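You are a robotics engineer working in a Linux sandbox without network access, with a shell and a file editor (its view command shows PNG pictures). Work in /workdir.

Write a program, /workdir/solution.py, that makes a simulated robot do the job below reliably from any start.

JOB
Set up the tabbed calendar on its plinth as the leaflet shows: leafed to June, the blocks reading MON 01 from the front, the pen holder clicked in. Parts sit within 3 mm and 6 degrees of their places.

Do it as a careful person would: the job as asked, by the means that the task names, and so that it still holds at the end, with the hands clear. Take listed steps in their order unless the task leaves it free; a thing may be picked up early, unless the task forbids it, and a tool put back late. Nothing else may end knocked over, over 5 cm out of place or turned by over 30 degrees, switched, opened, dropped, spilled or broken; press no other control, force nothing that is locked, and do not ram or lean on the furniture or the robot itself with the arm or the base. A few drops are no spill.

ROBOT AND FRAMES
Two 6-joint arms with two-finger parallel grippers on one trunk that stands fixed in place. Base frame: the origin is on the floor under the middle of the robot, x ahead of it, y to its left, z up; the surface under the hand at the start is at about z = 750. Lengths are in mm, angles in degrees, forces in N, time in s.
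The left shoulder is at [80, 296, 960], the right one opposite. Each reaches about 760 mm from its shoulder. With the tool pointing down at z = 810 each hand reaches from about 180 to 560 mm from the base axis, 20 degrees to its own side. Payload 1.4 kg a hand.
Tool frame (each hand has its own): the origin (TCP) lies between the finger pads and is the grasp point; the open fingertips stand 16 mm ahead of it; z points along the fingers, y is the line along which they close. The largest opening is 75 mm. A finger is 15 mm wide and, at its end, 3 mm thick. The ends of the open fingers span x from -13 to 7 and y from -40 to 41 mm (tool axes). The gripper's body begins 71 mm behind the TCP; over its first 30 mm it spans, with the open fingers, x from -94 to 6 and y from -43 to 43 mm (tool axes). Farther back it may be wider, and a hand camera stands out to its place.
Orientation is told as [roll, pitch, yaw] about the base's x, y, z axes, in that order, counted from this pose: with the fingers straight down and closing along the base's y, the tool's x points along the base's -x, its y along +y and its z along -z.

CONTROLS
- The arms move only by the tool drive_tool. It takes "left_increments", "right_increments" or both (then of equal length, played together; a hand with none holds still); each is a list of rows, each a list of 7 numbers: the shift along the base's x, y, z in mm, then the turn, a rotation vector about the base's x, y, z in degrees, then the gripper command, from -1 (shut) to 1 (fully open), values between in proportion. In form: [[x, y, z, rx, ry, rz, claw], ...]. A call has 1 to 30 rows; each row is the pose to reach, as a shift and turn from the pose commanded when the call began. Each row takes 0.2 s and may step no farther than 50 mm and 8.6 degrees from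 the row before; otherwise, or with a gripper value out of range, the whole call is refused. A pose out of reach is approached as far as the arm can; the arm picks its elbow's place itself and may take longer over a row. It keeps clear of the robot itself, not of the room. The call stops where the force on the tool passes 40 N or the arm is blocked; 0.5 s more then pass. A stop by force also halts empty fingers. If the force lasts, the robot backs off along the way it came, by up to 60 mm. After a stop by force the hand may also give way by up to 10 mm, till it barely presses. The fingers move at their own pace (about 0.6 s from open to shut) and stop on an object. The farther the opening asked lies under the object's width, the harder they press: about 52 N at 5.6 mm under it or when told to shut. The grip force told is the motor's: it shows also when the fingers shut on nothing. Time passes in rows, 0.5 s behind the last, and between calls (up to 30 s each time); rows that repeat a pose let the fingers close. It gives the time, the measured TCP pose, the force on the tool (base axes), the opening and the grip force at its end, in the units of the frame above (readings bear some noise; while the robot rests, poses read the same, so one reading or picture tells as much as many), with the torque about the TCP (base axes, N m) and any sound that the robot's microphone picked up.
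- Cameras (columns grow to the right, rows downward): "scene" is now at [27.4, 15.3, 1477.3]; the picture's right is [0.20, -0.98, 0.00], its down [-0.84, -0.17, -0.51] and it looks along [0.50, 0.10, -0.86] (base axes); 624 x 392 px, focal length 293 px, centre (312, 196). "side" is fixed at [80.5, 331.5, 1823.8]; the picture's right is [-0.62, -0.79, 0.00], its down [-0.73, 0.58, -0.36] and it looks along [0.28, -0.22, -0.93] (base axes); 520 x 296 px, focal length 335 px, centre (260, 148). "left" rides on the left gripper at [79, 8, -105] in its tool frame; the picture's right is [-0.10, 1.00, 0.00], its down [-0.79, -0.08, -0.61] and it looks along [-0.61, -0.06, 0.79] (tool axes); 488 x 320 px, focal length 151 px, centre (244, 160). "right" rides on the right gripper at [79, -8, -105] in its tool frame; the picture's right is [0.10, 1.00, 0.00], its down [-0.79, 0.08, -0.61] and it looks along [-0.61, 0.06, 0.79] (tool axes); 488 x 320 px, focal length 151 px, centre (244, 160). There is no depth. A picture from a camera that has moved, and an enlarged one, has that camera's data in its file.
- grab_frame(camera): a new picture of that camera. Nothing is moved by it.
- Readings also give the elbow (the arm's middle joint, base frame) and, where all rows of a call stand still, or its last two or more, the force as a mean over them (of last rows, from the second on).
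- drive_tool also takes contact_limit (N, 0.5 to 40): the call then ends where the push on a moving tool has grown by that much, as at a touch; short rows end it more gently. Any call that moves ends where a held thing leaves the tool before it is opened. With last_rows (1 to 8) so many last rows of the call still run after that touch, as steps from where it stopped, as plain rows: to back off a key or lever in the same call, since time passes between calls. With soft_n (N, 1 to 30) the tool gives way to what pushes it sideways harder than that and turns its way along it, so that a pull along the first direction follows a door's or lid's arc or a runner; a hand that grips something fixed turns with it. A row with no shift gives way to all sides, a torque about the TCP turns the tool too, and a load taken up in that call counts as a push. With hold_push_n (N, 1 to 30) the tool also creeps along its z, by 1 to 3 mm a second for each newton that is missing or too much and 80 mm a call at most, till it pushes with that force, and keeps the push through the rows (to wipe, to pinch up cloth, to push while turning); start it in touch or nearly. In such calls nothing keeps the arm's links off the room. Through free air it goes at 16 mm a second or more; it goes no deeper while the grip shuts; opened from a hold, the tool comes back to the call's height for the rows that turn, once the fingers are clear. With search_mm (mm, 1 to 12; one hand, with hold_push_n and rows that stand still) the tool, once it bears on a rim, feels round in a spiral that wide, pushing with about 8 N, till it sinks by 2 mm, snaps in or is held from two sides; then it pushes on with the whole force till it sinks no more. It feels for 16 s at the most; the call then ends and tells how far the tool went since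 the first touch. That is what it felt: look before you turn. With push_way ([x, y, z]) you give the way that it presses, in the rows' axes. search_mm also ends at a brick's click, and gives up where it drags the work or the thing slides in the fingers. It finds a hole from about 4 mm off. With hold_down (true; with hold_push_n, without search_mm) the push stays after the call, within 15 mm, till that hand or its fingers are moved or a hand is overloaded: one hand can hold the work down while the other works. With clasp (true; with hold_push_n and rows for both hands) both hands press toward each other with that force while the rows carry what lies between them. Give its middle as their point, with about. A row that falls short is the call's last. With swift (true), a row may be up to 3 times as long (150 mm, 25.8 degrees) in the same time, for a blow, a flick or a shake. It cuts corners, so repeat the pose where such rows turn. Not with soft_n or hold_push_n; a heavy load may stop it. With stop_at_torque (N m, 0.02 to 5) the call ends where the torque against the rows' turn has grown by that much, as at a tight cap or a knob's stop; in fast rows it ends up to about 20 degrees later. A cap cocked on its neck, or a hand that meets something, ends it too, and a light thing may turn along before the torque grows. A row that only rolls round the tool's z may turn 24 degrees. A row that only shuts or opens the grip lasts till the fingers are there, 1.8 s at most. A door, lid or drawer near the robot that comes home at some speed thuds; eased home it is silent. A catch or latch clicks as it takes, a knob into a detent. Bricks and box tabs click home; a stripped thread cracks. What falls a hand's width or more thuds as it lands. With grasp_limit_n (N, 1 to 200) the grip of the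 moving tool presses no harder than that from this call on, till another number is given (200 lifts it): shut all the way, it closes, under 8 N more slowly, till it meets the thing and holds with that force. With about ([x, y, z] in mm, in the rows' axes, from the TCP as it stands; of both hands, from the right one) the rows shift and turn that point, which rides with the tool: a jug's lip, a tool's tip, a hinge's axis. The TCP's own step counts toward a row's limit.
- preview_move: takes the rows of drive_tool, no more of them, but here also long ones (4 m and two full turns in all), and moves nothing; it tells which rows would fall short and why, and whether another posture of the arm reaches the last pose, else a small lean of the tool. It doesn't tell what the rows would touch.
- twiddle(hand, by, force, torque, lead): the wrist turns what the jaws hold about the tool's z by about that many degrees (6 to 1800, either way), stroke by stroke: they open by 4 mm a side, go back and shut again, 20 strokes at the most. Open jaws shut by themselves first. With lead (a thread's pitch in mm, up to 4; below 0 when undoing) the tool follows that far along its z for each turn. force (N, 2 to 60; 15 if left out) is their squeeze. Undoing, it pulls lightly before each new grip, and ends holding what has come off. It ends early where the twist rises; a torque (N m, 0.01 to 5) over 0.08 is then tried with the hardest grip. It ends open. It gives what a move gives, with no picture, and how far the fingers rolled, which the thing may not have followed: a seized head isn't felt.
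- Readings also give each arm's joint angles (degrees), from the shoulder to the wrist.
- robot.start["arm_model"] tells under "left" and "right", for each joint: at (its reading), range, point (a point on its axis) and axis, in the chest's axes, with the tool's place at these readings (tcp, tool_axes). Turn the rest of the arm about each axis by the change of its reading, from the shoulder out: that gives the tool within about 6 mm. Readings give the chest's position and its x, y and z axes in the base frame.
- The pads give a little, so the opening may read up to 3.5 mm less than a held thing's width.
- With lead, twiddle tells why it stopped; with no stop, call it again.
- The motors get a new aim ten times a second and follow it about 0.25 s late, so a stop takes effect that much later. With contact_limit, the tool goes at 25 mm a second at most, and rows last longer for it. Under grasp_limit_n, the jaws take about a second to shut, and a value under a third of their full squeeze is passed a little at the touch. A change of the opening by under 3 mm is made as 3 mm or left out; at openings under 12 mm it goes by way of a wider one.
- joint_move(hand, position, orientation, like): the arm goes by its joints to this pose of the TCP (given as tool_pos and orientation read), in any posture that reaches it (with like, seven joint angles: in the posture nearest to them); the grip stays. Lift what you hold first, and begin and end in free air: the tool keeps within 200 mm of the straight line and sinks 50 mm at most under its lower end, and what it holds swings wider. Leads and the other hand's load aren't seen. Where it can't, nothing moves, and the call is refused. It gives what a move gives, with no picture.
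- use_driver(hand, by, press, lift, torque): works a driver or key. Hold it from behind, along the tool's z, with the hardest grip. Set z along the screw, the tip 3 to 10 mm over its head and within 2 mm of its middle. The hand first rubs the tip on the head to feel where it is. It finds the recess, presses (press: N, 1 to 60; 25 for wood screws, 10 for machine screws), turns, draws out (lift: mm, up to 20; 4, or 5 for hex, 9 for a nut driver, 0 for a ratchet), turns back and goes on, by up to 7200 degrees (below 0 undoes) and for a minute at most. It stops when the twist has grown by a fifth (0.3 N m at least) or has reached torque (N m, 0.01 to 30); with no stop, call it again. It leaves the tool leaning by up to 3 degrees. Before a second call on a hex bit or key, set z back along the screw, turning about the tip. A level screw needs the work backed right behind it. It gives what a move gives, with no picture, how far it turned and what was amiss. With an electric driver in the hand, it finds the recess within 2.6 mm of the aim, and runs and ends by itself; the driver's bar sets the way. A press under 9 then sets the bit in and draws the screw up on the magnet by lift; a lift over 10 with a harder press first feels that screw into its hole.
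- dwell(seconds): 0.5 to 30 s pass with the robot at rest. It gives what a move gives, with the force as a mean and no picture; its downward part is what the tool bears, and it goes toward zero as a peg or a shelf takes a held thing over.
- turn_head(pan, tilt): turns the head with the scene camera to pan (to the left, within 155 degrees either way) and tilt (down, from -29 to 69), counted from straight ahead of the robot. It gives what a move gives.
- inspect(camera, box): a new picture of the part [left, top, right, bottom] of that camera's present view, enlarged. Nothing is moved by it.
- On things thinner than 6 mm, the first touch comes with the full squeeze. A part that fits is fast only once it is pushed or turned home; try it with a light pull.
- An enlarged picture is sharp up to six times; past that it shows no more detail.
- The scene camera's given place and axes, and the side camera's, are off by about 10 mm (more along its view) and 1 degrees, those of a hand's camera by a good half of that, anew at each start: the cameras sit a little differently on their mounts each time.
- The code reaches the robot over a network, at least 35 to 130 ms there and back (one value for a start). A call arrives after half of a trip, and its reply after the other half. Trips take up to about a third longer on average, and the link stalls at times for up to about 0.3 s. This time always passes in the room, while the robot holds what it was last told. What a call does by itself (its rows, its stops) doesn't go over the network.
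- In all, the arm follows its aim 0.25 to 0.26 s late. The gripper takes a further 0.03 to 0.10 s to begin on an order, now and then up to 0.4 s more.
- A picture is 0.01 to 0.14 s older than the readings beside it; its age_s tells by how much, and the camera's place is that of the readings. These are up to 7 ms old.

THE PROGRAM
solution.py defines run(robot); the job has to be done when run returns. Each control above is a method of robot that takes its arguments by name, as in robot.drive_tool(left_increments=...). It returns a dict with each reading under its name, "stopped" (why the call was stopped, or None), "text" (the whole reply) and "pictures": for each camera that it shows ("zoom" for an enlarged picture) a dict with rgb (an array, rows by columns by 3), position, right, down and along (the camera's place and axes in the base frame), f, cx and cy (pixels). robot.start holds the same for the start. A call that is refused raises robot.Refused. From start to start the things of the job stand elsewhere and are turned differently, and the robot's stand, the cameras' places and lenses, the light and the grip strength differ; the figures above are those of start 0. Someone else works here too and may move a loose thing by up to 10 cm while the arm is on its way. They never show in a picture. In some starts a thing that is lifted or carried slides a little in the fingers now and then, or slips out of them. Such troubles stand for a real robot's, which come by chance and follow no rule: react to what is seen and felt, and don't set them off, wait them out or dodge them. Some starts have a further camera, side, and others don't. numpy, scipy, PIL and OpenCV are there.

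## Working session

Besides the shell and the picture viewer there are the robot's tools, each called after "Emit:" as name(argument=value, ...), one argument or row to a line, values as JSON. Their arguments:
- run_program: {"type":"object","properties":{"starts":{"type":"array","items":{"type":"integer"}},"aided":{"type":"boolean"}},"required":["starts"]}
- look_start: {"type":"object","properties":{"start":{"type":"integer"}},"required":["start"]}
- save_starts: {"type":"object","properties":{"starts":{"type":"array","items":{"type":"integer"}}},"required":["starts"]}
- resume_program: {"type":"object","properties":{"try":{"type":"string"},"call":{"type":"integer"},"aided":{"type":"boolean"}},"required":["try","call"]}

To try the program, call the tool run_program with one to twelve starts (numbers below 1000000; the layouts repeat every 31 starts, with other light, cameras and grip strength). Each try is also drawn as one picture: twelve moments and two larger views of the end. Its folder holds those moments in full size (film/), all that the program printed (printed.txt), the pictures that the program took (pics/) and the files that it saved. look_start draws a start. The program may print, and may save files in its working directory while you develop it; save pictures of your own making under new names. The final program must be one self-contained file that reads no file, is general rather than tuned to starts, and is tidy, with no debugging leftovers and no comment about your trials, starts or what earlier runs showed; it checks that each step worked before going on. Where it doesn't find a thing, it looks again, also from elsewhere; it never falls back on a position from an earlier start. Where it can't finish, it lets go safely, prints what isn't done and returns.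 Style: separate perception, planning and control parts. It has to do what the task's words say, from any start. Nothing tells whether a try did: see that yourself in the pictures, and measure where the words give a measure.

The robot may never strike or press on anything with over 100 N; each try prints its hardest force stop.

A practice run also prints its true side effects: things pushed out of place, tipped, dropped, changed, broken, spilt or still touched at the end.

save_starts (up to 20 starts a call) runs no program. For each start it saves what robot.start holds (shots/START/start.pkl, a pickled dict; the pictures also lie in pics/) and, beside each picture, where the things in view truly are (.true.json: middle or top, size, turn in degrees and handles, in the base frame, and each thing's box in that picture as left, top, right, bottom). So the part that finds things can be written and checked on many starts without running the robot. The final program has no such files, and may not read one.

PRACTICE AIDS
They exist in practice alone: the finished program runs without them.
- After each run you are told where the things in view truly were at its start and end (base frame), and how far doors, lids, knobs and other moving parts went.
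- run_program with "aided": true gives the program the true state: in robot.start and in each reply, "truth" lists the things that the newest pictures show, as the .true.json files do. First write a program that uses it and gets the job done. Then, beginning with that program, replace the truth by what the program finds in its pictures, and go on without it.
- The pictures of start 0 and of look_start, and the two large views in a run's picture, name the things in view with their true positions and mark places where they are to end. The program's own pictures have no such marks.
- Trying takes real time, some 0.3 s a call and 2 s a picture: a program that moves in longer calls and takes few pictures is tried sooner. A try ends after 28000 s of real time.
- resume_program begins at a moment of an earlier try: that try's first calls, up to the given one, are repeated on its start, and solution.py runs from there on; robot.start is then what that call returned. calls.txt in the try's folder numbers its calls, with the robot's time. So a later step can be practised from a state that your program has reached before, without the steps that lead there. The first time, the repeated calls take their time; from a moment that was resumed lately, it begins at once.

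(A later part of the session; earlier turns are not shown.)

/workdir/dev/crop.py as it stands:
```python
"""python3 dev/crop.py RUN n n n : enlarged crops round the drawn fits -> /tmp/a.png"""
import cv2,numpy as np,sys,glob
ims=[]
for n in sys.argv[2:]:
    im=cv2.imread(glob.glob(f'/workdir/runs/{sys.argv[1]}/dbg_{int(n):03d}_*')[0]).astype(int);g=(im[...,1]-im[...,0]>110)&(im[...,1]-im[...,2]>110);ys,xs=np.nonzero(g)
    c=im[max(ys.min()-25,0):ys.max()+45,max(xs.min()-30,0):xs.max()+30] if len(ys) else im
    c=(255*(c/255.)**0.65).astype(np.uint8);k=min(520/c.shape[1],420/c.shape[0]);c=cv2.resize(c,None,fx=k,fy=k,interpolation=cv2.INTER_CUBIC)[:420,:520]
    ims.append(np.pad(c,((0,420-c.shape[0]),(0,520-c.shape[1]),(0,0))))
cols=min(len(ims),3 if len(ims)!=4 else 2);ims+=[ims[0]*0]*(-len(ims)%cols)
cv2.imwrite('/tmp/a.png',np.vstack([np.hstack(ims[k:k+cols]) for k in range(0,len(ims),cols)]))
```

```bash
cd /workdir; ./tr 041_start13 296 326; echo; ./tr 041_start0 360 376; echo; ./tr 041_start0 322 331
```

```text
296 373.0 r 1 settle/settle [365.5, -215.4, 852.2] [3.5, -1.0, -76.2] w 17.7 51.9 F [1.6, 0.3, -1.6] 
 settled True [-0.5 1.4 -0.1 0.3 0.4 0.2]
299 374.6 r 3 bring/glide [360.0, -216.6, 820.4] [3.2, -0.7, -75.6] w 17.7 51.6 F [0.1, 0.9, 2.3] 
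300 375.4 r 1 settle/settle [361.7, -217.2, 823.1] [3.7, -0.8, -76.1] w 17.7 52.0 F [2.7, 0.2, -1.0] 
301 376.1 r 1 settle/settle [361.0, -216.5, 822.0] [3.5, -0.7, -76.0] w 17.7 52.1 F [-2.3, -0.8, 0.2] 
 settled True [0.7 -0.4 -0.4 0.2 0.5 0.1]
303 377.0 r 1 bring/glide [362.3, -215.2, 816.6] [3.1, -0.1, -75.8] w 17.7 52.0 F [-3.6, -0.2, 0.0] 
304 377.8 r 1 settle/settle [362.1, -215.9, 817.0] [3.0, -0.2, -75.5] w 17.7 52.6 F [-1.2, -0.6, -1.6] 
 settled True [-0.1 -0.5 -0. -0. -0. -0.2]
305 379.4 r 5 plug_in/glide [361.5, -215.6, 814.1] [2.8, -0.2, -75.5] w 17.7 52.2 F [-2.3, -0.3, 8.0] 
306 380.1 r 1 press/press [361.3, -217.4, 813.2] [2.7, -0.1, -75.7] w 17.7 51.9 F [-3.2, -0.6, 14.9] 
 pressed [-0. -0. -6.] off goal [-0.7 -1. 8.4 0. 0.4 0. ] true [-1.1 -1.6 38. ] (-121.0, 1)
307 380.9 r 1 press/press [361.0, -215.9, 812.6] [2.6, -0.1, -75.5] w 17.7 51.7 F [0.0, -1.6, 19.5] 
 pressed [-0. -0. -10.] off goal [-0.9 0.5 7.8 0. 0.5 0.2] true [-1.1 -1.6 38. ] (-121.0, 1)
308 381.7 r 1 press/press [360.8, -217.6, 812.2] [2.5, -0.2, -75.7] w 17.7 51.8 F [-3.3, -0.3, 20.9] 
 pressed [-0. -0. -14.] off goal [-1.2 -1.2 7.4 -0.1 0.5 0. ] true [-1.1 -1.6 38. ] (-121.0, 1)
309 382.5 r 1 press/press [359.9, -215.7, 811.5] [2.4, -0.1, -75.4] w 17.7 52.2 F [-0.4, -0.8, 24.2] 
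 pressed [-0. -0. -18.] off goal [-2. 0.7 6.7 -0. 0.7 0.3] true [-1.1 -1.6 38. ] (-121.0, 2)
310 383.2 r 1 press/press [358.7, -220.1, 808.7] [2.0, -0.6, -75.5] w 17.5 51.5 F [1.1, 0.1, 26.3] 
 pressed [-0. -0. -22.] off goal [-3.3 -3.6 4. -0.6 0.9 0.3] true [0.9 -1.6 38. ] (-126.0, 5)
311 384.0 r 1 press/press [357.0, -219.3, 805.7] [1.5, -0.7, -75.6] w 17.5 52.5 F [1.5, -1.6, 28.8] 
 pressed [-0. -0. -26.] off goal [-5. -2.8 1.2 -0.8 1.4 0.2] true [0.9 -1.6 38. ] (-126.0, 6)
312 384.8 r 1 press/press [356.0, -219.1, 804.8] [1.3, -0.8, -75.2] w 17.5 51.7 F [-0.6, -1.3, 30.7] 
 pressed [-0. -0. -30.] off goal [-6. -2.7 0.3 -1. 1.6 0.6] true [0.9 -1.6 38. ] (-126.0, 6)
313 385.6 r 1 press/press [358.8, -227.7, 795.5] [1.3, -3.0, -75.9] w 17.5 51.5 F [1.1, 0.7, 31.8] 
 pressed [-0. -0. -34.] off goal [-3.5 -11.2 -9. -3.1 1.1 -0. ] true [7.9 2.4 32. ] (-127.0, 17)
314 386.8 r 2 press_home/relax [365.0, -224.8, 803.3] [3.0, -2.8, -75.8] w 17.2 52.2 F [1.8, -0.3, 6.2] 
315 388.1 r 1 press_home/open_to [365.2, -225.9, 803.3] [3.0, -2.8, -75.9] w 17.9 6.5 F [1.3, 0.6, 6.0] 
316 389.6 r 2 press/press [364.4, -224.6, 799.5] [3.2, -2.9, -75.7] w 17.9 4.8 F [-0.8, -1.2, 14.2] 
 pressed [-0. -0. -5.] off goal [-0.6 0.2 8.2 -0.1 -0.2 0.1] true [6.9 1.4 32. ] (-127.0, 16)
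317 390.7 r 2 press/press [363.9, -225.2, 798.0] [3.1, -2.7, -75.4] w 18.2 5.1 F [-2.0, -0.2, 21.5] 
 pressed [-0. -0. -12.] off goal [-1.1 -0.4 6.7 0.1 -0.1 0.4] true [5.9 1.4 32. ] (-127.0, 13)
318 391.7 r 2 press/press [360.4, -224.6, 793.7] [2.3, -2.6, -75.5] w 18.2 5.1 F [-0.9, -1.7, 27.2] 
 pressed [-0. -0. -20.] off goal [-4.6 0.3 2.6 0. 0.7 0.3] true [5.9 1.4 32. ] (-128.0, 13)
319 392.7 r 2 leave/relax [364.2, -223.1, 799.6] [3.2, -2.2, -75.5] w 18.2 5.9 F [-1.5, -1.4, 6.5] 
320 394.1 r 1 leave/open_to [364.7, -223.3, 800.4] [3.3, -2.1, -75.6] w 38.2 0.1 F [-0.5, 0.1, 1.2] 
321 395.4 r 4 leave/glide [362.8, -224.0, 844.7] [3.3, -2.1, -75.6] w 38.2 0.1 F [-0.2, -0.1, -3.0] 
322 398.4 r 11 park/go [254.9, -494.9, 1012.1] [-2.2, -2.3, 0.0] w 38.2 0.1 F [-1.6, 2.7, -3.0] 
326 403.3 r 1 grasp/open_to [254.9, -495.0, 1012.6] [-2.3, -2.4, 0.0] w 42.1 0.1 F [0.7, 1.1, -1.4] 

360 467.8 r 1 settle/settle [416.7, -18.5, 816.9] [-1.3, -17.5, 91.8] w 17.3 52.3 F [0.2, -0.7, 0.0] 
361 468.6 r 1 settle/settle [418.6, -17.8, 817.0] [-1.7, -17.8, 91.9] w 17.3 52.0 F [0.4, 1.1, 0.8] 
362 469.4 r 1 settle/settle [417.9, -18.7, 817.1] [-1.4, -17.8, 91.7] w 17.3 52.1 F [1.2, 0.2, 0.2] 
363 470.2 r 1 settle/settle [417.3, -18.2, 816.7] [-1.4, -17.8, 91.9] w 17.3 51.5 F [-2.3, -2.3, -0.8] 
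 settled True [0.2 0.3 0.8 -0.2 -0.1 0.1]
364 471.9 r 5 plug_in/glide [417.2, -17.5, 811.3] [-1.7, -18.0, 92.1] w 17.3 51.7 F [-0.2, 0.4, 4.6] 
365 472.7 r 1 press/press [416.5, -17.2, 807.0] [-1.4, -17.8, 92.1] w 17.3 52.6 F [-1.7, -1.1, 9.3] 
 pressed [-0. -0. -6.] off goal [-1.1 0.4 1.5 0.2 0.1 0.1] true [2.9 0.4 33. ] (33.0, 4)
366 473.5 r 1 press/press [416.5, -18.2, 806.6] [-1.2, -17.9, 91.9] w 17.3 51.5 F [0.5, 0.4, 11.6] 
 pressed [-0. -0. -10.] off goal [-1. -0.5 1.1 0.3 0.3 -0. ] true [2.9 0.4 32. ] (33.0, 4)
367 474.3 r 1 press/press [415.2, -17.4, 802.1] [-1.1, -17.7, 91.8] w 17.3 51.9 F [0.1, -0.9, 15.0] snap
 pressed [-0. -0. -14.] off goal [-2.4 0.2 -3.4 0.1 0.4 -0.1] true [2.9 0.4 29. ] (33.0, 4)
368 475.4 r 2 press_home/relax [417.2, -16.8, 804.6] [-1.5, -18.1, 91.8] w 17.3 51.8 F [1.9, 0.9, 1.0] 
369 476.2 r 1 press_home/open_to [417.2, -16.6, 804.5] [-1.5, -18.0, 91.8] w 18.0 6.2 F [0.2, -0.8, 0.6] 
370 477.7 r 2 press/press [417.2, -17.5, 796.9] [-1.8, -18.3, 91.6] w 18.2 3.7 F [-0.8, -0.5, 7.7] 
 pressed [-0. -0. -5.] off goal [-0.1 -0.7 4.3 0.2 -0.3 -0.3] true [1.9 0.4 29. ] (34.0, 3)
371 478.8 r 2 press/press [416.0, -17.0, 795.7] [-1.6, -18.1, 91.8] w 18.2 4.1 F [-0.5, -0.4, 13.7] 
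 pressed [-0. -0. -12.] off goal [-1.3 -0.3 3.1 0. -0.1 -0. ] true [1.9 0.4 29. ] (34.0, 3)
372 479.8 r 2 press/press [416.0, -18.9, 794.2] [-1.2, -18.0, 91.6] w 18.2 4.9 F [-2.0, -0.6, 21.5] 
 pressed [-0. -0. -20.] off goal [-1.3 -2.2 1.6 -0.1 0.3 -0.1] true [1.9 0.4 28. ] (34.0, 2)
373 480.9 r 2 leave/relax [418.5, -17.6, 797.4] [-1.7, -18.4, 91.6] w 18.4 5.3 F [4.5, 2.8, 2.6] 
374 481.9 r 1 leave/open_to [416.2, -18.9, 795.2] [-1.4, -18.2, 91.6] w 38.3 0.2 F [0.0, 1.2, 0.9] 
375 483.3 r 4 leave/glide [415.8, -19.4, 837.6] [-1.4, -18.2, 91.6] w 38.3 0.0 F [-0.8, -0.2, -2.3] 
376 487.4 r 17 park/go [234.2, -480.0, 1013.0] [-1.3, 0.3, 0.8] w 38.3 0.0 F [3.0, -1.4, 1.0] 

322 425.2 l 1 bring/glide [405.6, 100.3, 811.0] [8.8, -17.9, -89.8] w 29.2 52.1 F [-0.1, -0.6, 1.2] 
 settled True [0.3 -0.1 -0.6 0.1 0.1 0.3]
323 426.6 l 4 press/press [403.2, 101.0, 804.6] [8.1, -17.7, -89.0] w 29.2 52.4 F [-0.8, 0.6, 6.8] 
 pressed [-0. -0. -1.5] off goal [-2.7 0.8 4.7 0.1 0.6 0.3] true [4.7 -0.6 7.7] (0.0, 8)
324 428.2 l 5 press/press [398.3, 108.4, 803.7] [9.0, -18.0, -89.2] w 29.2 51.9 F [4.8, -3.6, 3.1] 
 pressed [-2.1 2.1 -1.5] off goal [0.9 -0.3 4.2 -0.1 -0.3 0.4] true [-1.3 -3.6 6.7] (0.0, 9)
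325 429.6 l 4 press/press [402.0, 101.5, 800.0] [0.6, -10.1, -86.6] w 29.2 51.8 F [-2.5, 1.0, 2.5] 
 pressed [-1.1 1.1 -3. ] off goal [-0.3 -2.2 3.6 -0.8 -0. 0.4] true [1.7 -0.6 1.7] (0.0, 9)
326 430.4 l 1 feel_into_pocket/relax [404.0, 100.5, 800.6] [0.8, -10.4, -86.6] w 29.2 51.8 F [-1.6, 1.1, 0.1] 
327 431.2 l 1 feel_into_pocket/glide [403.7, 100.0, 800.7] [0.8, -10.0, -86.2] w 29.2 52.2 F [-2.6, 2.5, -0.2] 
328 432.1 l 1 press/press [403.8, 101.4, 800.2] [0.7, -10.1, -86.5] w 29.2 51.8 F [-0.1, 0.3, 2.3] 
 pressed [-0. -0. -1.5] off goal [0.2 1.5 0.2 0. -0.1 0.1] true [1.7 -0.6 1.7] (0.0, 10)
329 432.9 l 1 leave/relax [404.3, 101.3, 800.7] [0.9, -10.1, -86.6] w 29.2 51.8 F [1.0, -0.8, 0.9] 
330 434.2 l 1 leave/open_to [404.2, 101.2, 800.9] [0.9, -10.1, -86.6] w 36.2 0.0 F [-0.1, 1.1, 1.3] 
331 435.6 l 4 leave/glide [404.4, 101.1, 845.5] [0.6, -9.9, -86.6] w 36.2 0.1 F [-0.4, 0.1, -1.0] 
```

```bash
cd /workdir; grep -B7 '## hover holder' runs/041_start13/log.txt | cut -c1-140;  grep -B7 '## hover \(pen\|holder\)' runs/041_start0/log.txt | cut -c1-140
```

```text
## is_seated_holder False [101.5 126.4  16.2   0.9  -0.3   0.1] call 282 t 351.6 cube[-0.3 -0.6 -0.3] 0/0 cale[-1.4  0.7 -0.8] -1/76 bloc[-0
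 [93] sight_base 1.0 40 [-1.9  0.7 -0.8  0.2  0.7  0.3] sp [0.1 0.2 0.3]
 [94] sight_rod_holder 0.69 33 [ 0.4  1.1 -0.1 -0.  -0.5 -0. ] sp [0.1 0.2 0.4]
 [95] measure_grip 0.95 20 [-2.2  0.  -1.4  0.   0.2  0. ] sp [0.2 0.2 0.5]
 [96] measure_grip 0.95 20 [ 0.  -0.1 -0.1  0.  -0.  -0. ] sp [0.2 0.2 0.5]
 [97] sight_plinth_past_holder 0.98 46 [-3.7 -2.5 -1.   0.2  0.2  0.1] sp [0.2 0.2 1. ]
 [98] sight_plinth_past_holder 0.95 35 [-0.2  0.8 -0.2  0.2  0.1  0.1] sp [0.2 0.2 0.4]
## hover holder right true-believed [-0.6 -1.7 -1. ] tilt 1 0 toolz [ 0.  0. -1.] grip [-2.3  0.  -1.5  0.1 -0.2  0. ] call 304
## is_seated_holder False [101.  126.2  16.2   0.8  -0.5  -0.2] call 337 t 439.9 cube[ 1.7 -0.6 -0.3] 0/0 cale[-0.4  0.7 -0.8] -1/76 bloc[-0
 [103] sight_base 0.98 45 [-1.   1.2 -3.9 -0.3  0.6  0.3] sp [0.1 0.1 0.4]
 [104] sight_rod_holder 0.71 36 [ 0.1  1.6 -0.   1.  -0.3 -0. ] sp [0.2 0.2 0.4]
 [105] measure_grip 0.72 17 [-0.5  0.8  0.3  0.   2.6 -0. ] sp [0.2 0.2 0.5]
 [106] measure_grip 0.79 19 [ 1.4 -0.7 -1.4  0.3  0.1 -0.1] sp [0.2 0.1 0.4]
 [107] sight_plinth_past_holder 0.64 59 [-2.9  2.8 -1.4  0.6 -0.1  0.4] sp [0.2 0.2 0.8]
 [108] sight_plinth_past_holder 0.64 54 [ 0.7 -0.6  0.2 -0.2 -0.1 -0.1] sp [0.2 0.2 0.4]
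## hover holder right true-believed [ 3.5 -0.4  1.8] tilt 4 0 toolz [-0.3 -0.  -1. ] grip [-0.8 -0.4 -1.1  0.4 -2.7 -0. ] call 363
--
## is_seated_pen False [156.8 126.2 -18.8   1.9   0.9   1. ] call 382 t 487.4 cube[ 1.7 -0.6 -0.3] 0/0 cale[-0.4  0.7 -0.8] -1/76 bloc[-0.4 
 [115] sight_base 0.98 52 [ 0.7 -1.4 -4.2 -0.5  0.1  0. ] sp [0.1 0.1 0.3]
 [116] sight_rod_pen 0.89 39 [ 0.6  2.5 -0.1  1.6 -1.3 -0. ] sp [0.3 0.2 0.6]
 [117] measure_grip 0.93 25 [ 0.2  0.1 -0.7 -0.2 -1.2  0. ] sp [1.6 0.2 1.9]
 [118] measure_grip 0.85 23 [-1.1  0.1  2.4 -0.1  0.3  0. ] sp [1.6 0.3 2.2]
 [119] sight_plinth_past_pen 0.9 152 [ 1.2 -0.3 -2.5 -0.1 -0.3  0.2] sp [0.1 0.1 0.3]
 [120] sight_plinth_past_pen 0.9 153 [ 0.4  0.1 -0.   0.1 -0.1 -0. ] sp [0.1 0.1 0.2]
## hover pen right true-believed [ 0.  -2.4 -1.3] tilt 1 0 toolz [-0.1  0.2 -1. ] grip [ 0.2  0.3  1.4 -0.3  0.9 -0. ] call 406
```

```bash
cd /workdir; python3 dev/crop.py 041_start13 94 95 96 97 98; cp /tmp/a.png /tmp/b.png; python3 dev/crop.py 041_start0 104 105 106 107 108 118
```

```text
(no output)
```

View /tmp/b.png

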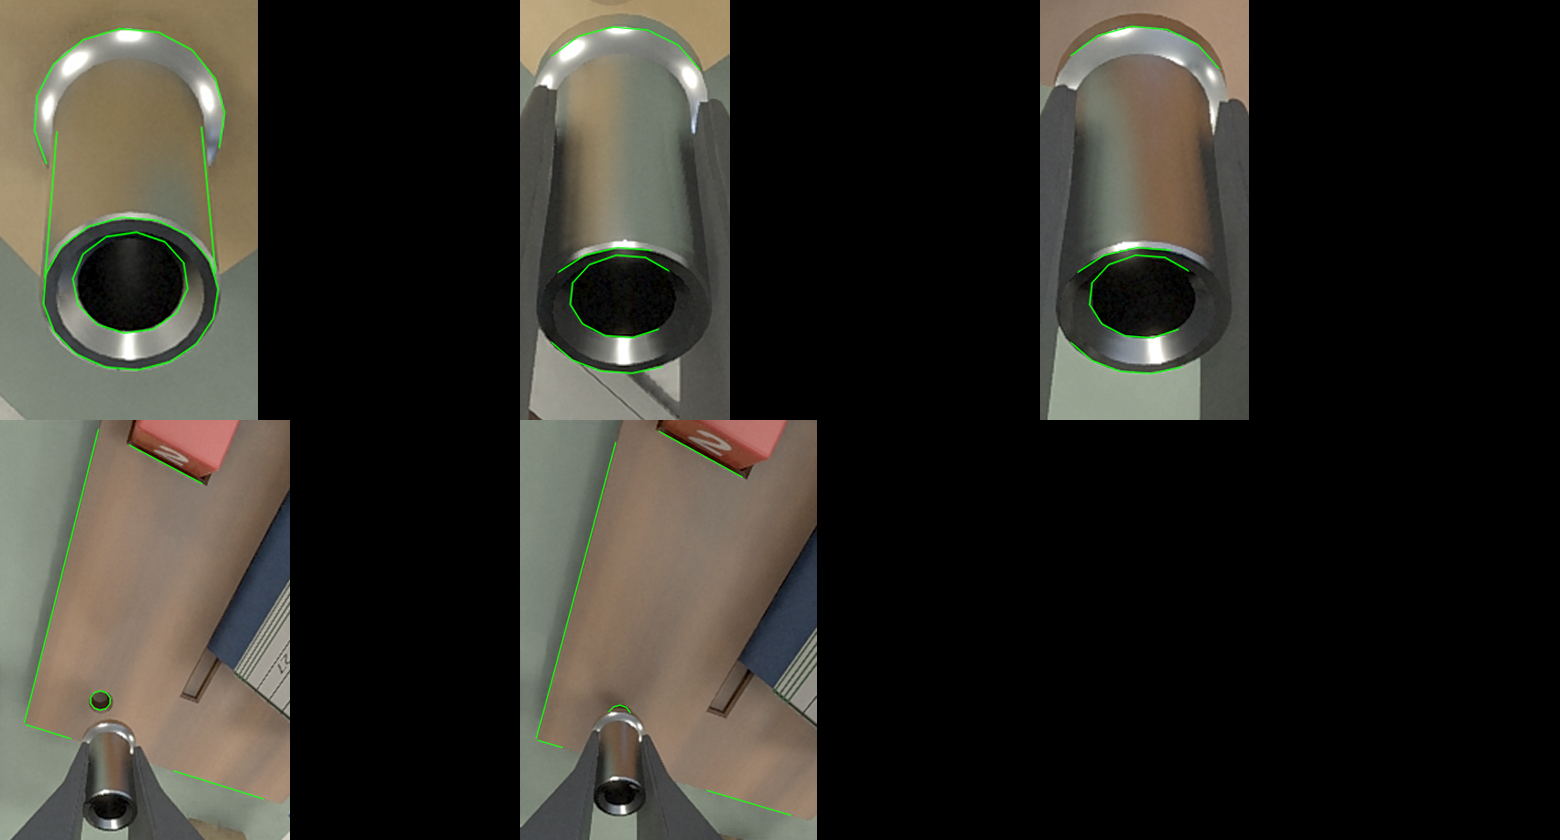

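View /tmp/a.png

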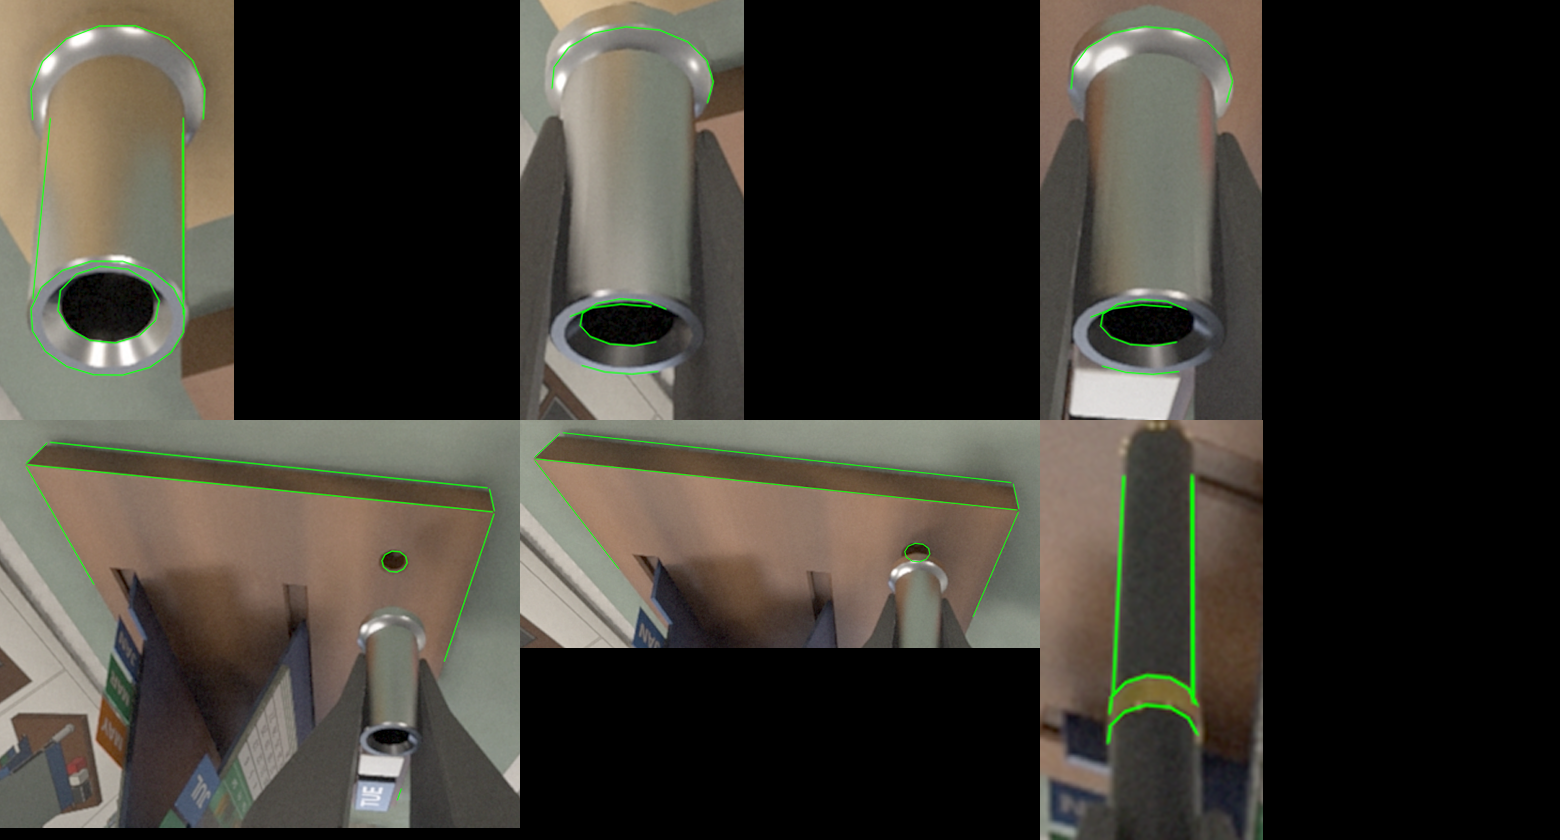

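```bash
cd /workdir && wc -l src/*.py && cat src/job.py
```

```text
   294 src/arms.py
   107 src/cell.py
   105 src/eyes.py
   120 src/geometry.py
   433 src/job.py
   246 src/parts.py
   342 src/plans.py
   186 src/room.py
   206 src/survey.py
   401 src/vision.py
  2440 total
from survey import *
# ======================================================================
# Control: the job, step by step
# ======================================================================
RIB_WIDTH, BOARDS_WIDTH, RINGS_WIDTH = 70.6, 4.0, 11.4
LOOKOUTS = [[330, 130, 260], [250, -60, 260], [0, -90, 300], [-280, -40, 280]]
TITLES = {"plinth": "plinth", "calendar": "calendar", "rack": "pen rack", "weekday": "weekday block",
          "white": "white cube", "red": "red cube", "holder": "pen holder", "pen": "desk pen"}


class Job:
    def __init__(self, robot):
        self.link, self.layout = Link(robot), Layout()
        self.survey = Survey(Camera(self.link, "scene"), self.layout)
        self.left, self.right = self.arms = [Arm(self.link, name, self.layout) for name in ("left", "right")]
        self.left.other, self.right.other = self.right, self.left
        self.grip, self.move, self.clicked = None, None, False
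        self.slack = {}

    # ---- looking round ----

    def park(self):
        for arm in self.arms:
            arm.park()

    def cameras(self):
        """The head; then the hands, as they hover over one part of the desk after another."""
        yield self.survey.head
        pad = self.layout["pad"]
        for eye in transform(pad, LOOKOUTS):
            target = np.r_[eye[:2] + 30 * pad[:2, 1], PAD_TOP]
            for arm in sorted(self.arms, key=lambda each: -each.side * eye[1]):
                if arm.calibrated and not arm.carries and arm.go(arm.viewpoint(target, [eye - back * X for back in (0, 40, 80)])):
                    yield arm.camera
                    arm.park()
                    break

    def find(self, name):
        need(any(self.survey.find(name, camera) for camera in self.cameras()), f"the {TITLES[name]} is nowhere to be seen")
        return self.layout[name]

    def get_ready(self):
        """Finds the things, and calibrates both hands on the plinth."""
        need(self.survey.find_pad(), "the desk pad is nowhere to be seen")
        plinth = self.find("plinth")
        for name in ("calendar", "rack", "holder", "pen", *BLOCK_SIZES):
            self.survey.find(name, self.survey.head)
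        for arm in self.arms:
            arm.calibrate(plinth, self.layout.corners("calendar"))
            arm.park()
        self.left.calibrated = self.right.calibrated = length(difference(self.find("plinth"), plinth)) < 3

    def is_ready(self):
        return all(arm.calibrated for arm in self.arms)

    # ---- the plinth ----

    def plinth_faces_front(self):
        return abs(wrap(yaw_of(self.find("plinth")) - yaw_of(self.layout["pad"]))) <= 8

    def turn_plinth(self):
        plan = plan_plinth_turn(self.layout, self.arms)
        need(plan is not None, "there is no room to turn the plinth")
        arm, grip, way = plan
        hand, plinth = arm.hand, self.layout["plinth"]
        hand.open_to(FULL_OPENING)
        homeward = unit((hand.chain.points[0] - place_of(plinth)) * [1, 1, 0])
        above = [shifted(plinth @ grip, 60 * Z + back * homeward) for back in (0, 20, 40, 60)]
        need(arm.go(arm.best(above, spare=15)), "the plinth is out of reach")
        seen = arm.sight(EDGES["plinth"], plinth, 0.6, hidden=self.layout.corners("calendar"))
        need(seen is not None, "the plinth is not where it was")
        arm.close_in(shifted(seen @ grip, 2 * Z), shifted(seen @ grip, 12 * Z))
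        hand.lean(-10 * Z, rows=3)
        for force in (10, 200):
            hand.open_to(0, grasp_limit_n=force)
        need(arm.holds(RIB_WIDTH), "the fingers missed the plinth's grooves")
        way = [frame @ grip for frame in way]
        for goals, pace in ((way[:1], 0.3), (way[1:2], 0.3), (way[2:3], 0.3), (way[3:-2], 0.7), (way[-2:-1], 0.4)):
            hand.glide(*goals, pace=pace)
            need(arm.holds(RIB_WIDTH), "the plinth slipped from the fingers")
            hand.settle(goals[-1], within=np.full(6, 2.5), tries=3)
        hand.glide(way[-1], pace=0.1, learn=False)
        hand.lean(-10 * Z, rows=3)
        arm.let_go(FULL_OPENING, 70)
        self.layout.note("plinth", way[-1] @ inverse(grip))

    # ---- step 1: the calendar into the grooves ----

    def measure_calendar(self):
        """The standing calendar's pose in the plinth's frame."""
        if not self.survey.inspect_calendar():
            self.find("plinth")
            need(self.survey.inspect_calendar(), "the calendar is not to be seen on its plinth")
        return self.layout.on_plinth("calendar")

    def calendar_stands(self):
        return self.layout.bases.get("calendar") == "plinth" and in_grooves(self.measure_calendar())

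    def stand_calendar(self):
        """Goes on from wherever the calendar is: on the desk, in a hand, or askew on the plinth."""
        if self.layout.bases.get("calendar") == "plinth":
            self.take_by_rings(self.layout["calendar"], RING_LOOKS[1:])
            self.right.hand.glide(shifted(self.right.hand.pose, 12 * Z), pace=0.2)
            return self.set_in_grooves(12)
        plinth = self.find("plinth")
        if not self.right.carries:
            if not self.left.carries:
                self.lift_calendar()
            self.hand_over()
        need(self.right.go(shifted(plinth @ SETTING @ self.grip, 45 * Z), pace=0.5), "there is no way to the plinth")
        self.set_in_grooves(25)

    def lift_calendar(self):
        """Takes the lying calendar by its lower edge."""
        arm, hand, lying = self.left, self.left.hand, self.find("calendar")
        self.park()
        self.survey.learn_print()
        looks = [lying @ pose(rx(20) @ rz(yaw) @ TOOL_DOWN, [-30, -150, 150]) for yaw in (60, 90, 30)]
        need(arm.go(arm.best(looks)), "the calendar is out of reach")
        lying = arm.sight(self.survey.front, lying, 0.7, slack=10)
        need(lying is not None, "the calendar is not where it was")
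        posture = arm.best(FOOT_POSTURES, lambda each: [lying @ at for at in foot_approach(*each)],
                           opening=FOOT_OPENING, ignore=("calendar", "riser", "desk"), spare=8, gap=9)
        need(posture is not None, "the calendar's lower edge is out of reach")
        ready, before, grip, *lift = foot_approach(*posture)
        hand.open_to(FOOT_OPENING)
        need(arm.go(lying @ ready), "the calendar is out of reach")
        lying = arm.sight(self.survey.front, lying, 0.45)
        need(lying is not None, "the calendar is not where it was")
        arm.close_in(lying @ grip, lying @ before, within=2)
        hand.open_to(0, grasp_limit_n=200)
        hand.glide(*[lying @ at for at in lift], pace=0.4)
        need(arm.holds(BOARDS_WIDTH), "the left hand missed the calendar")
        self.grip = foot_grip(posture[0])
        self.layout.note_taken("calendar")
        arm.carry(balls_of("calendar", self.grip))

    def take_by_rings(self, calendar, looks):
        arm, hand = self.right, self.right.hand
        hand.open_to(50)
        for look, slack in zip(looks, (10, 4)):
            need(arm.go(calendar @ look), "the calendar's rings are out of reach")
            calendar = arm.sight(self.survey.front, calendar, 0.5, slack)
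            need(calendar is not None, "the right hand can't see the calendar")
        hand.glide(*[calendar @ at for at in RING_APPROACH[:-1]], pace=0.6)
        arm.close_in(calendar @ ring_grip(), calendar @ RING_APPROACH[-1])
        grip = inverse(calendar) @ hand.pose
        hand.open_to(0, grasp_limit_n=200)
        need(arm.holds(RINGS_WIDTH), "the right hand missed the calendar's rings")
        self.grip = grip
        self.layout.note_taken("calendar")
        arm.carry(tent_balls(grip))

    def hand_over(self):
        """Passes the calendar to the right hand. Once its lower edge is let go, its back board swings out."""
        left, right = self.arms
        offers = (each for each in handover_poses() if right.merit(
            [each @ at for at in (*RING_LOOKS, *RING_APPROACH, ring_grip())], 50, ("other arm",), spare=8) >= 1)
        offer = left.best(offers, lambda each: [each @ self.grip], spare=8)
        need(offer is not None and left.go(offer @ self.grip, pace=0.6), "there is no room to pass the calendar over")
        left.hand.settle(offer @ self.grip, within=np.full(6, 3.0), tries=2)
        need(left.carries, "the calendar slipped from the left hand")
        self.take_by_rings(left.hand.pose @ inverse(self.grip), RING_LOOKS)
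        left.let_go(40, 70)
        left.park()

    def set_in_grooves(self, height):
        """Lowers the calendar from this height while the left hand watches it, and lets it go."""
        left, right = self.arms
        hand, plinth = right.hand, self.layout["plinth"]
        left.hand.open_to(0)
        eyes = transform(plinth, [[-240, -170, 190], [-260, -150, 220], [-200, -200, 220]])
        need(left.go(left.viewpoint(transform(plinth, [-30, 10, 45]), eyes)), "the left hand can't get a view")
        for _ in range(8):
            goal = shifted(plinth @ SETTING @ self.grip, height * Z)
            hand.glide(goal, pace=0.2)
            hand.settle(goal, transform(inverse(self.grip), [0, FOOT, -40]), (0.8, 0.8, 1.5, 0.8, 0.5, 0.5), tries=5)
            need(right.carries, "the calendar slipped from the right hand")
            seen = self.survey.watch_calendar(left.camera, hand.pose @ inverse(self.grip))
            need(seen is not None, "the left hand can't see the calendar over the plinth")
            self.grip = inverse(plinth @ seen) @ hand.pose
            lowered = shifted(seen, -height * Z)
            if height == 3 and setting_error(lowered, CALENDAR_WAIST) < 1.6 and in_grooves(lowered):
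                break
            height = 3 if height <= 12 and setting_error(lowered, CALENDAR_FEET) < 3 else 12
        hand.glide(shifted(plinth @ SETTING @ self.grip, -1.5 * Z), pace=0.08, learn=False)
        right.let_go(34)
        self.layout.note("calendar", plinth @ SETTING)

    # ---- step 2: leafing ----

    def shows_june(self):
        self.measure_calendar()
        return self.survey.month == JUNE

    def turn_leaf(self):
        """Lifts the front leaf by its tab and lets it fall behind; the right hand takes the tabs on the right."""
        month, calendar = self.survey.month, self.layout["calendar"]
        need(month < JUNE, "the calendar is leafed past June")
        arm = self.left if month % 2 else self.right
        posture = arm.best(LEAF_POSTURES, lambda each: [calendar @ at for at in leaf_stroke(month, each)],
                           opening=0, ignore=("calendar",), spare=8, gap=9)
        need(posture is not None, "a tab is out of reach")
        ready, beside, behind, *over, away = leaf_stroke(month, posture)
        calendar = self.come_to_calendar(arm, ready)
        arm.close_in(calendar @ behind, calendar @ beside, within=1.5)
        arm.hand.glide(*[calendar @ at for at in over])
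        arm.hand.glide(calendar @ away)

    def come_to_calendar(self, arm, ready):
        """Takes the shut fingers to this pose in the calendar's frame. Gives the calendar's pose as seen from there."""
        arm.hand.open_to(0)
        need(arm.go(self.layout["calendar"] @ ready), "there is no way to the calendar")
        calendar = arm.sight(self.survey.front, self.layout["calendar"], 0.45)
        need(calendar is not None, f"the {arm.name} hand can't see the calendar")
        return calendar

    def calendar_is_centred(self):
        calendar = self.measure_calendar()
        return in_grooves(calendar) and length(calendar_miss(calendar)) < 2.0

    def nudge_calendar(self):
        """Pushes the calendar toward its place with a fingertip. What a push falls short by is added to the next."""
        calendar, miss = self.layout["calendar"], calendar_miss(self.layout.on_plinth("calendar"))
        way = max((X, -X, Y), key=lambda each: each @ miss)
        need(way @ miss > 0.8, "the calendar can't be pushed toward its place")
        shift = way @ miss + self.slack.get(tuple(way), -0.3)
        for arm in self.arms if way[0] > 0 else self.arms[::-1]:
            touch = arm.best(nudge_touches(way), lambda each: [calendar @ at for at in nudge_stroke(each, way, shift)],
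                             opening=0, ignore=("calendar",), spare=10, gap=5)
            if touch is not None:
                break
        need(touch is not None, "the calendar's edge is out of reach")
        ready, before, pushing = nudge_stroke(touch, way, shift)
        calendar = self.come_to_calendar(arm, ready)
        need(arm.hand.glide(calendar @ before, pace=0.5), f"the {arm.name} hand was held up")
        arm.hand.settle(calendar @ before)
        arm.hand.glide(calendar @ pushing, pace=0.06, learn=False)
        arm.hand.glide(calendar @ before, calendar @ ready, pace=0.5)
        self.park()
        self.slack[tuple(way)] = shift - way @ miss + 0.8 * way @ calendar_miss(self.measure_calendar())

    # ---- steps 3 to 5: the blocks, the holder and the pen ----

    def is_seated(self, name):
        self.find("plinth")
        if any(arm.carries for arm in self.arms):
            return False
        self.find(name)
        return sits_in_seat(name, self.layout.on_plinth(name)) and (name != "holder" or self.clicked)

    def seat(self, name):
        """Takes a small part, unless a hand has it already, and brings it to its seat or to a stop on the way.

        A holder that is in its hole is only pressed on: a pull would lift the plinth.
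        """
        if not any(arm.carries for arm in self.arms):
            self.move = (plan_block_move if name in BLOCK_SIZES else plan_rod_move)(self.layout, self.arms[::-1], name)
            need(self.move is not None, f"the {TITLES[name]} is out of reach")
            self.move.arm.other.park()
            if not self.grasp(self.move):
                return self.move.arm.back_off()
            if name == "holder" and self.layout.bases[name] == "plinth":
                self.press_home(self.move, self.move.arm.hand.pose)
                return self.leave(self.move)
            self.lift(self.move)
        if self.move.dip:
            self.feel_into_pocket(self.move)
        elif name == "holder":
            self.plug_in(self.move)
        else:
            self.set_down(self.move)
        self.leave(self.move)

    def grasp(self, move):
        """Shuts the fingers on a part. Tells False, with the part's pose put right, if it lies otherwise than was thought."""
        arm, hand, name, grip = move.arm, move.arm.hand, move.name, move.grip
        guess, up = self.layout[name], hover_for(name) * Z
        hand.open_to(opening_for(name, grip, taking_spare(name, move.twist)))
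        need(arm.go(shifted(twisted(guess, move.twist) @ grip, up)), f"there is no way to the {TITLES[name]}")
        seen = self.survey.sight_part(arm.camera, name)
        need(seen is not None, f"the {TITLES[name]} is not where it was")
        if name in RACK_PLACES:
            seen = pose(axes_from(seen[:3, 2], guess[:3, 1]), place_of(seen))
        if (np.abs(difference(seen, guess)) > [15, 15, 10, 15, 15, 15]).any():
            self.layout.note(name, seen)
            return False
        goal = twisted(seen, move.twist) @ grip
        arm.close_in(goal, shifted(goal, 0.55 * up), within=1.5)
        hand.open_to(0, grasp_limit_n=200)
        need(arm.holds(opening_for(name, grip) - 1, 4), f"the fingers missed the {TITLES[name]}")
        return True

    def lift(self, move):
        arm, name = move.arm, move.name
        arm.hand.glide(shifted(arm.hand.pose, hover_for(name) * Z), pace=0.3)
        need(arm.holds(opening_for(name, move.grip) - 1), f"the {TITLES[name]} slipped from the fingers")
        self.layout.note_taken(name)
        arm.carry(balls_of(name, move.grip, 10))
        self.grip = move.grip
        self.measure_grip(move)

    def measure_grip(self, move):
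        """Tells whether the held part shows where it was, or near it."""
        grip = move.arm.camera.measure_grip(EDGES[move.name], self.grip)
        self.grip = self.grip if grip is None else grip
        return grip is not None

    def bring(self, move, near):
        """Brings the held part to rest in this pose near its place. Gives the pose of its base as the hand sees it."""
        arm, hand, name = move.arm, move.arm.hand, move.name
        base = self.layout[move.base]
        above = shifted(base @ move.end @ self.grip, hover_for(name) * Z)
        need(arm.go(above, pace=0.7), f"there is no way for the {TITLES[name]}")
        hand.settle(above, within=np.full(6, 2.0), tries=2)
        need(arm.carries, f"the {TITLES[name]} slipped from the fingers")
        need(self.measure_grip(move), f"the {TITLES[name]} is not to be seen in the hand")
        foot = place_of(inverse(self.grip))
        if move.base == "plinth":
            base = self.survey.sight_plinth_past(arm.camera, name, hand.pose @ inverse(self.grip), base, (4, 4, 1.5, 0.7, 0.7, 1.2))
            need(base is not None, "the plinth is not where it was")
            hand.glide(shifted(base @ near @ self.grip, 4 * Z), pace=0.25)
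            hand.settle(shifted(base @ near @ self.grip, 4 * Z), foot, tries=3)
            nearer = self.survey.sight_plinth_past(arm.camera, name, hand.pose @ inverse(self.grip), base, (1, 1, 0.5, 0.3, 0.3, 0.4))
            base = base if nearer is None else nearer
        hand.glide(base @ near @ self.grip, pace=0.25)
        hand.settle(base @ near @ self.grip, foot)
        return base

    def set_down(self, move):
        base = self.bring(move, shifted(move.end, (44 if move.name == "pen" else 7) * Z))
        move.arm.hand.glide(base @ move.end @ self.grip, pace=0.06, learn=False)
        move.arm.hand.press(base @ move.end @ self.grip, -1.5 * Z)

    def feel_into_pocket(self, move):
        """Dips a corner of the block into the pocket and draws it against two walls, where it has to sink in."""
        hand, (over, *dip) = move.arm.hand, move.dip
        base = self.bring(move, over)
        dipped, drawn, flat = (base @ frame @ self.grip for frame in dip)
        way = np.r_[unit(place_of(drawn) - place_of(dipped))[:2], 0]
        hand.press(dipped, -1.5 * Z, rows=4)
        touch = lowest_height(move.name, hand.pose @ inverse(self.grip))
        hand.press(drawn, 3 * way - 1.5 * Z, rows=5)
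        hand.press(flat, 1.5 * way - 3 * Z, rows=4)
        if lowest_height(move.name, hand.pose @ inverse(self.grip)) > touch + 1.5:
            hand.glide(shifted(hand.pose, hover_for(move.name) * Z), pace=0.3)
            raise Trouble(f"the {TITLES[move.name]} did not sink into its pocket")
        middle = shifted(hand.pose, -2.2 * way)
        hand.relax()
        hand.glide(shifted(middle, 1.5 * Z), learn=False)
        hand.press(middle, -1.5 * Z)

    def plug_in(self, move):
        base = self.bring(move, shifted(move.end, 12 * Z))
        hand, goal = move.arm.hand, base @ move.end @ self.grip
        self.link.sounds = ""
        hand.glide(goal, pace=0.06, learn=False)
        hand.press(goal, -6 * Z)
        if difference(hand.pose, goal)[2] > 8.5:
            hand.relax()
            hand.glide(shifted(goal, hover_for("holder") * Z), pace=0.3)
            raise Trouble("the pen holder missed its hole")
        self.press_home(move, goal)

    def press_home(self, move, goal):
        """Presses the holder harder and harder till it clicks; then the loosened fingers press its collar flat."""
        hand = move.arm.hand
        for force in range(10, 35, 4):
            if "snap" in self.link.sounds or not hand.press(goal, -force * Z):
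                break
        self.clicked = "snap" in self.link.sounds
        hand.relax()
        collar = shifted(hand.pose, -12 * Z)
        hand.open_to(0, grasp_limit_n=3)
        for force in (5, 12, 20):
            hand.press(collar, -force * Z, rows=2)

    def leave(self, move):
        arm, hand = move.arm, move.arm.hand
        hand.relax()
        hand.open_to(opening_for(move.name, move.grip, LEAVING_SPARE if move.name in BLOCK_SIZES else 20))
        arm.load = arm.load[:0]
        hand.glide(shifted(hand.pose, hover_for(move.name) * Z), pace=0.3)
        self.layout.note(move.name, self.layout[move.base] @ move.end)

    # ---- the whole ----

    def achieve(self, is_done, attempt, tries):
        """Makes attempts till a look shows that the step is done. Tells whether it is."""
        for remaining in range(tries, -1, -1):
            try:
                self.park()
                if is_done():
                    return True
                if remaining:
                    attempt()
            except (Trouble, self.link.robot.Refused) as trouble:
                print(f"Trouble: {trouble}.")
                for arm in self.arms:
                    arm.back_off()
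        return False

    def do(self):
        """Takes the steps in their order, then goes over them once more. Gives what is not done."""
        for arm in self.arms:
            arm.hand.swing(arm.rest)
        steps = {"finding the things": (self.is_ready, self.get_ready, 3),
                 "standing the calendar in the grooves": (self.calendar_stands, self.stand_calendar, 6),
                 "leafing to June": (self.shows_june, self.turn_leaf, 11),
                 "centring the calendar": (self.calendar_is_centred, self.nudge_calendar, 7),
                 **{f"seating the {TITLES[name]}": (partial(self.is_seated, name), partial(self.seat, name), 7) for name in SEATS}}
        titles = list(steps)
        for k, title in enumerate(titles):
            if k == 1:
                self.achieve(self.plinth_faces_front, self.turn_plinth, 4)
            done = self.achieve(*steps[title])
            if not done and (k < 3 or any(arm.carries for arm in self.arms) or "holder" in title and not self.clicked):
                return titles[k:]
        return [title for title in titles[2:] if not self.achieve(*steps[title][:2], 2)]

    def withdraw(self):
        """Puts down what the hands still carry, and takes them clear."""
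        for arm in self.arms:
            if arm.carries:
                arm.put_down(transform(self.layout["pad"], [[x, y, 0] for x in range(-300, 400, 50) for y in (-100, -40)]))
        self.park()


def run(robot):
    job = Job(robot)
    undone = job.do()
    job.withdraw()
    print("Not done: " + "; ".join(undone) + "." if undone else "The calendar is set up.")
```

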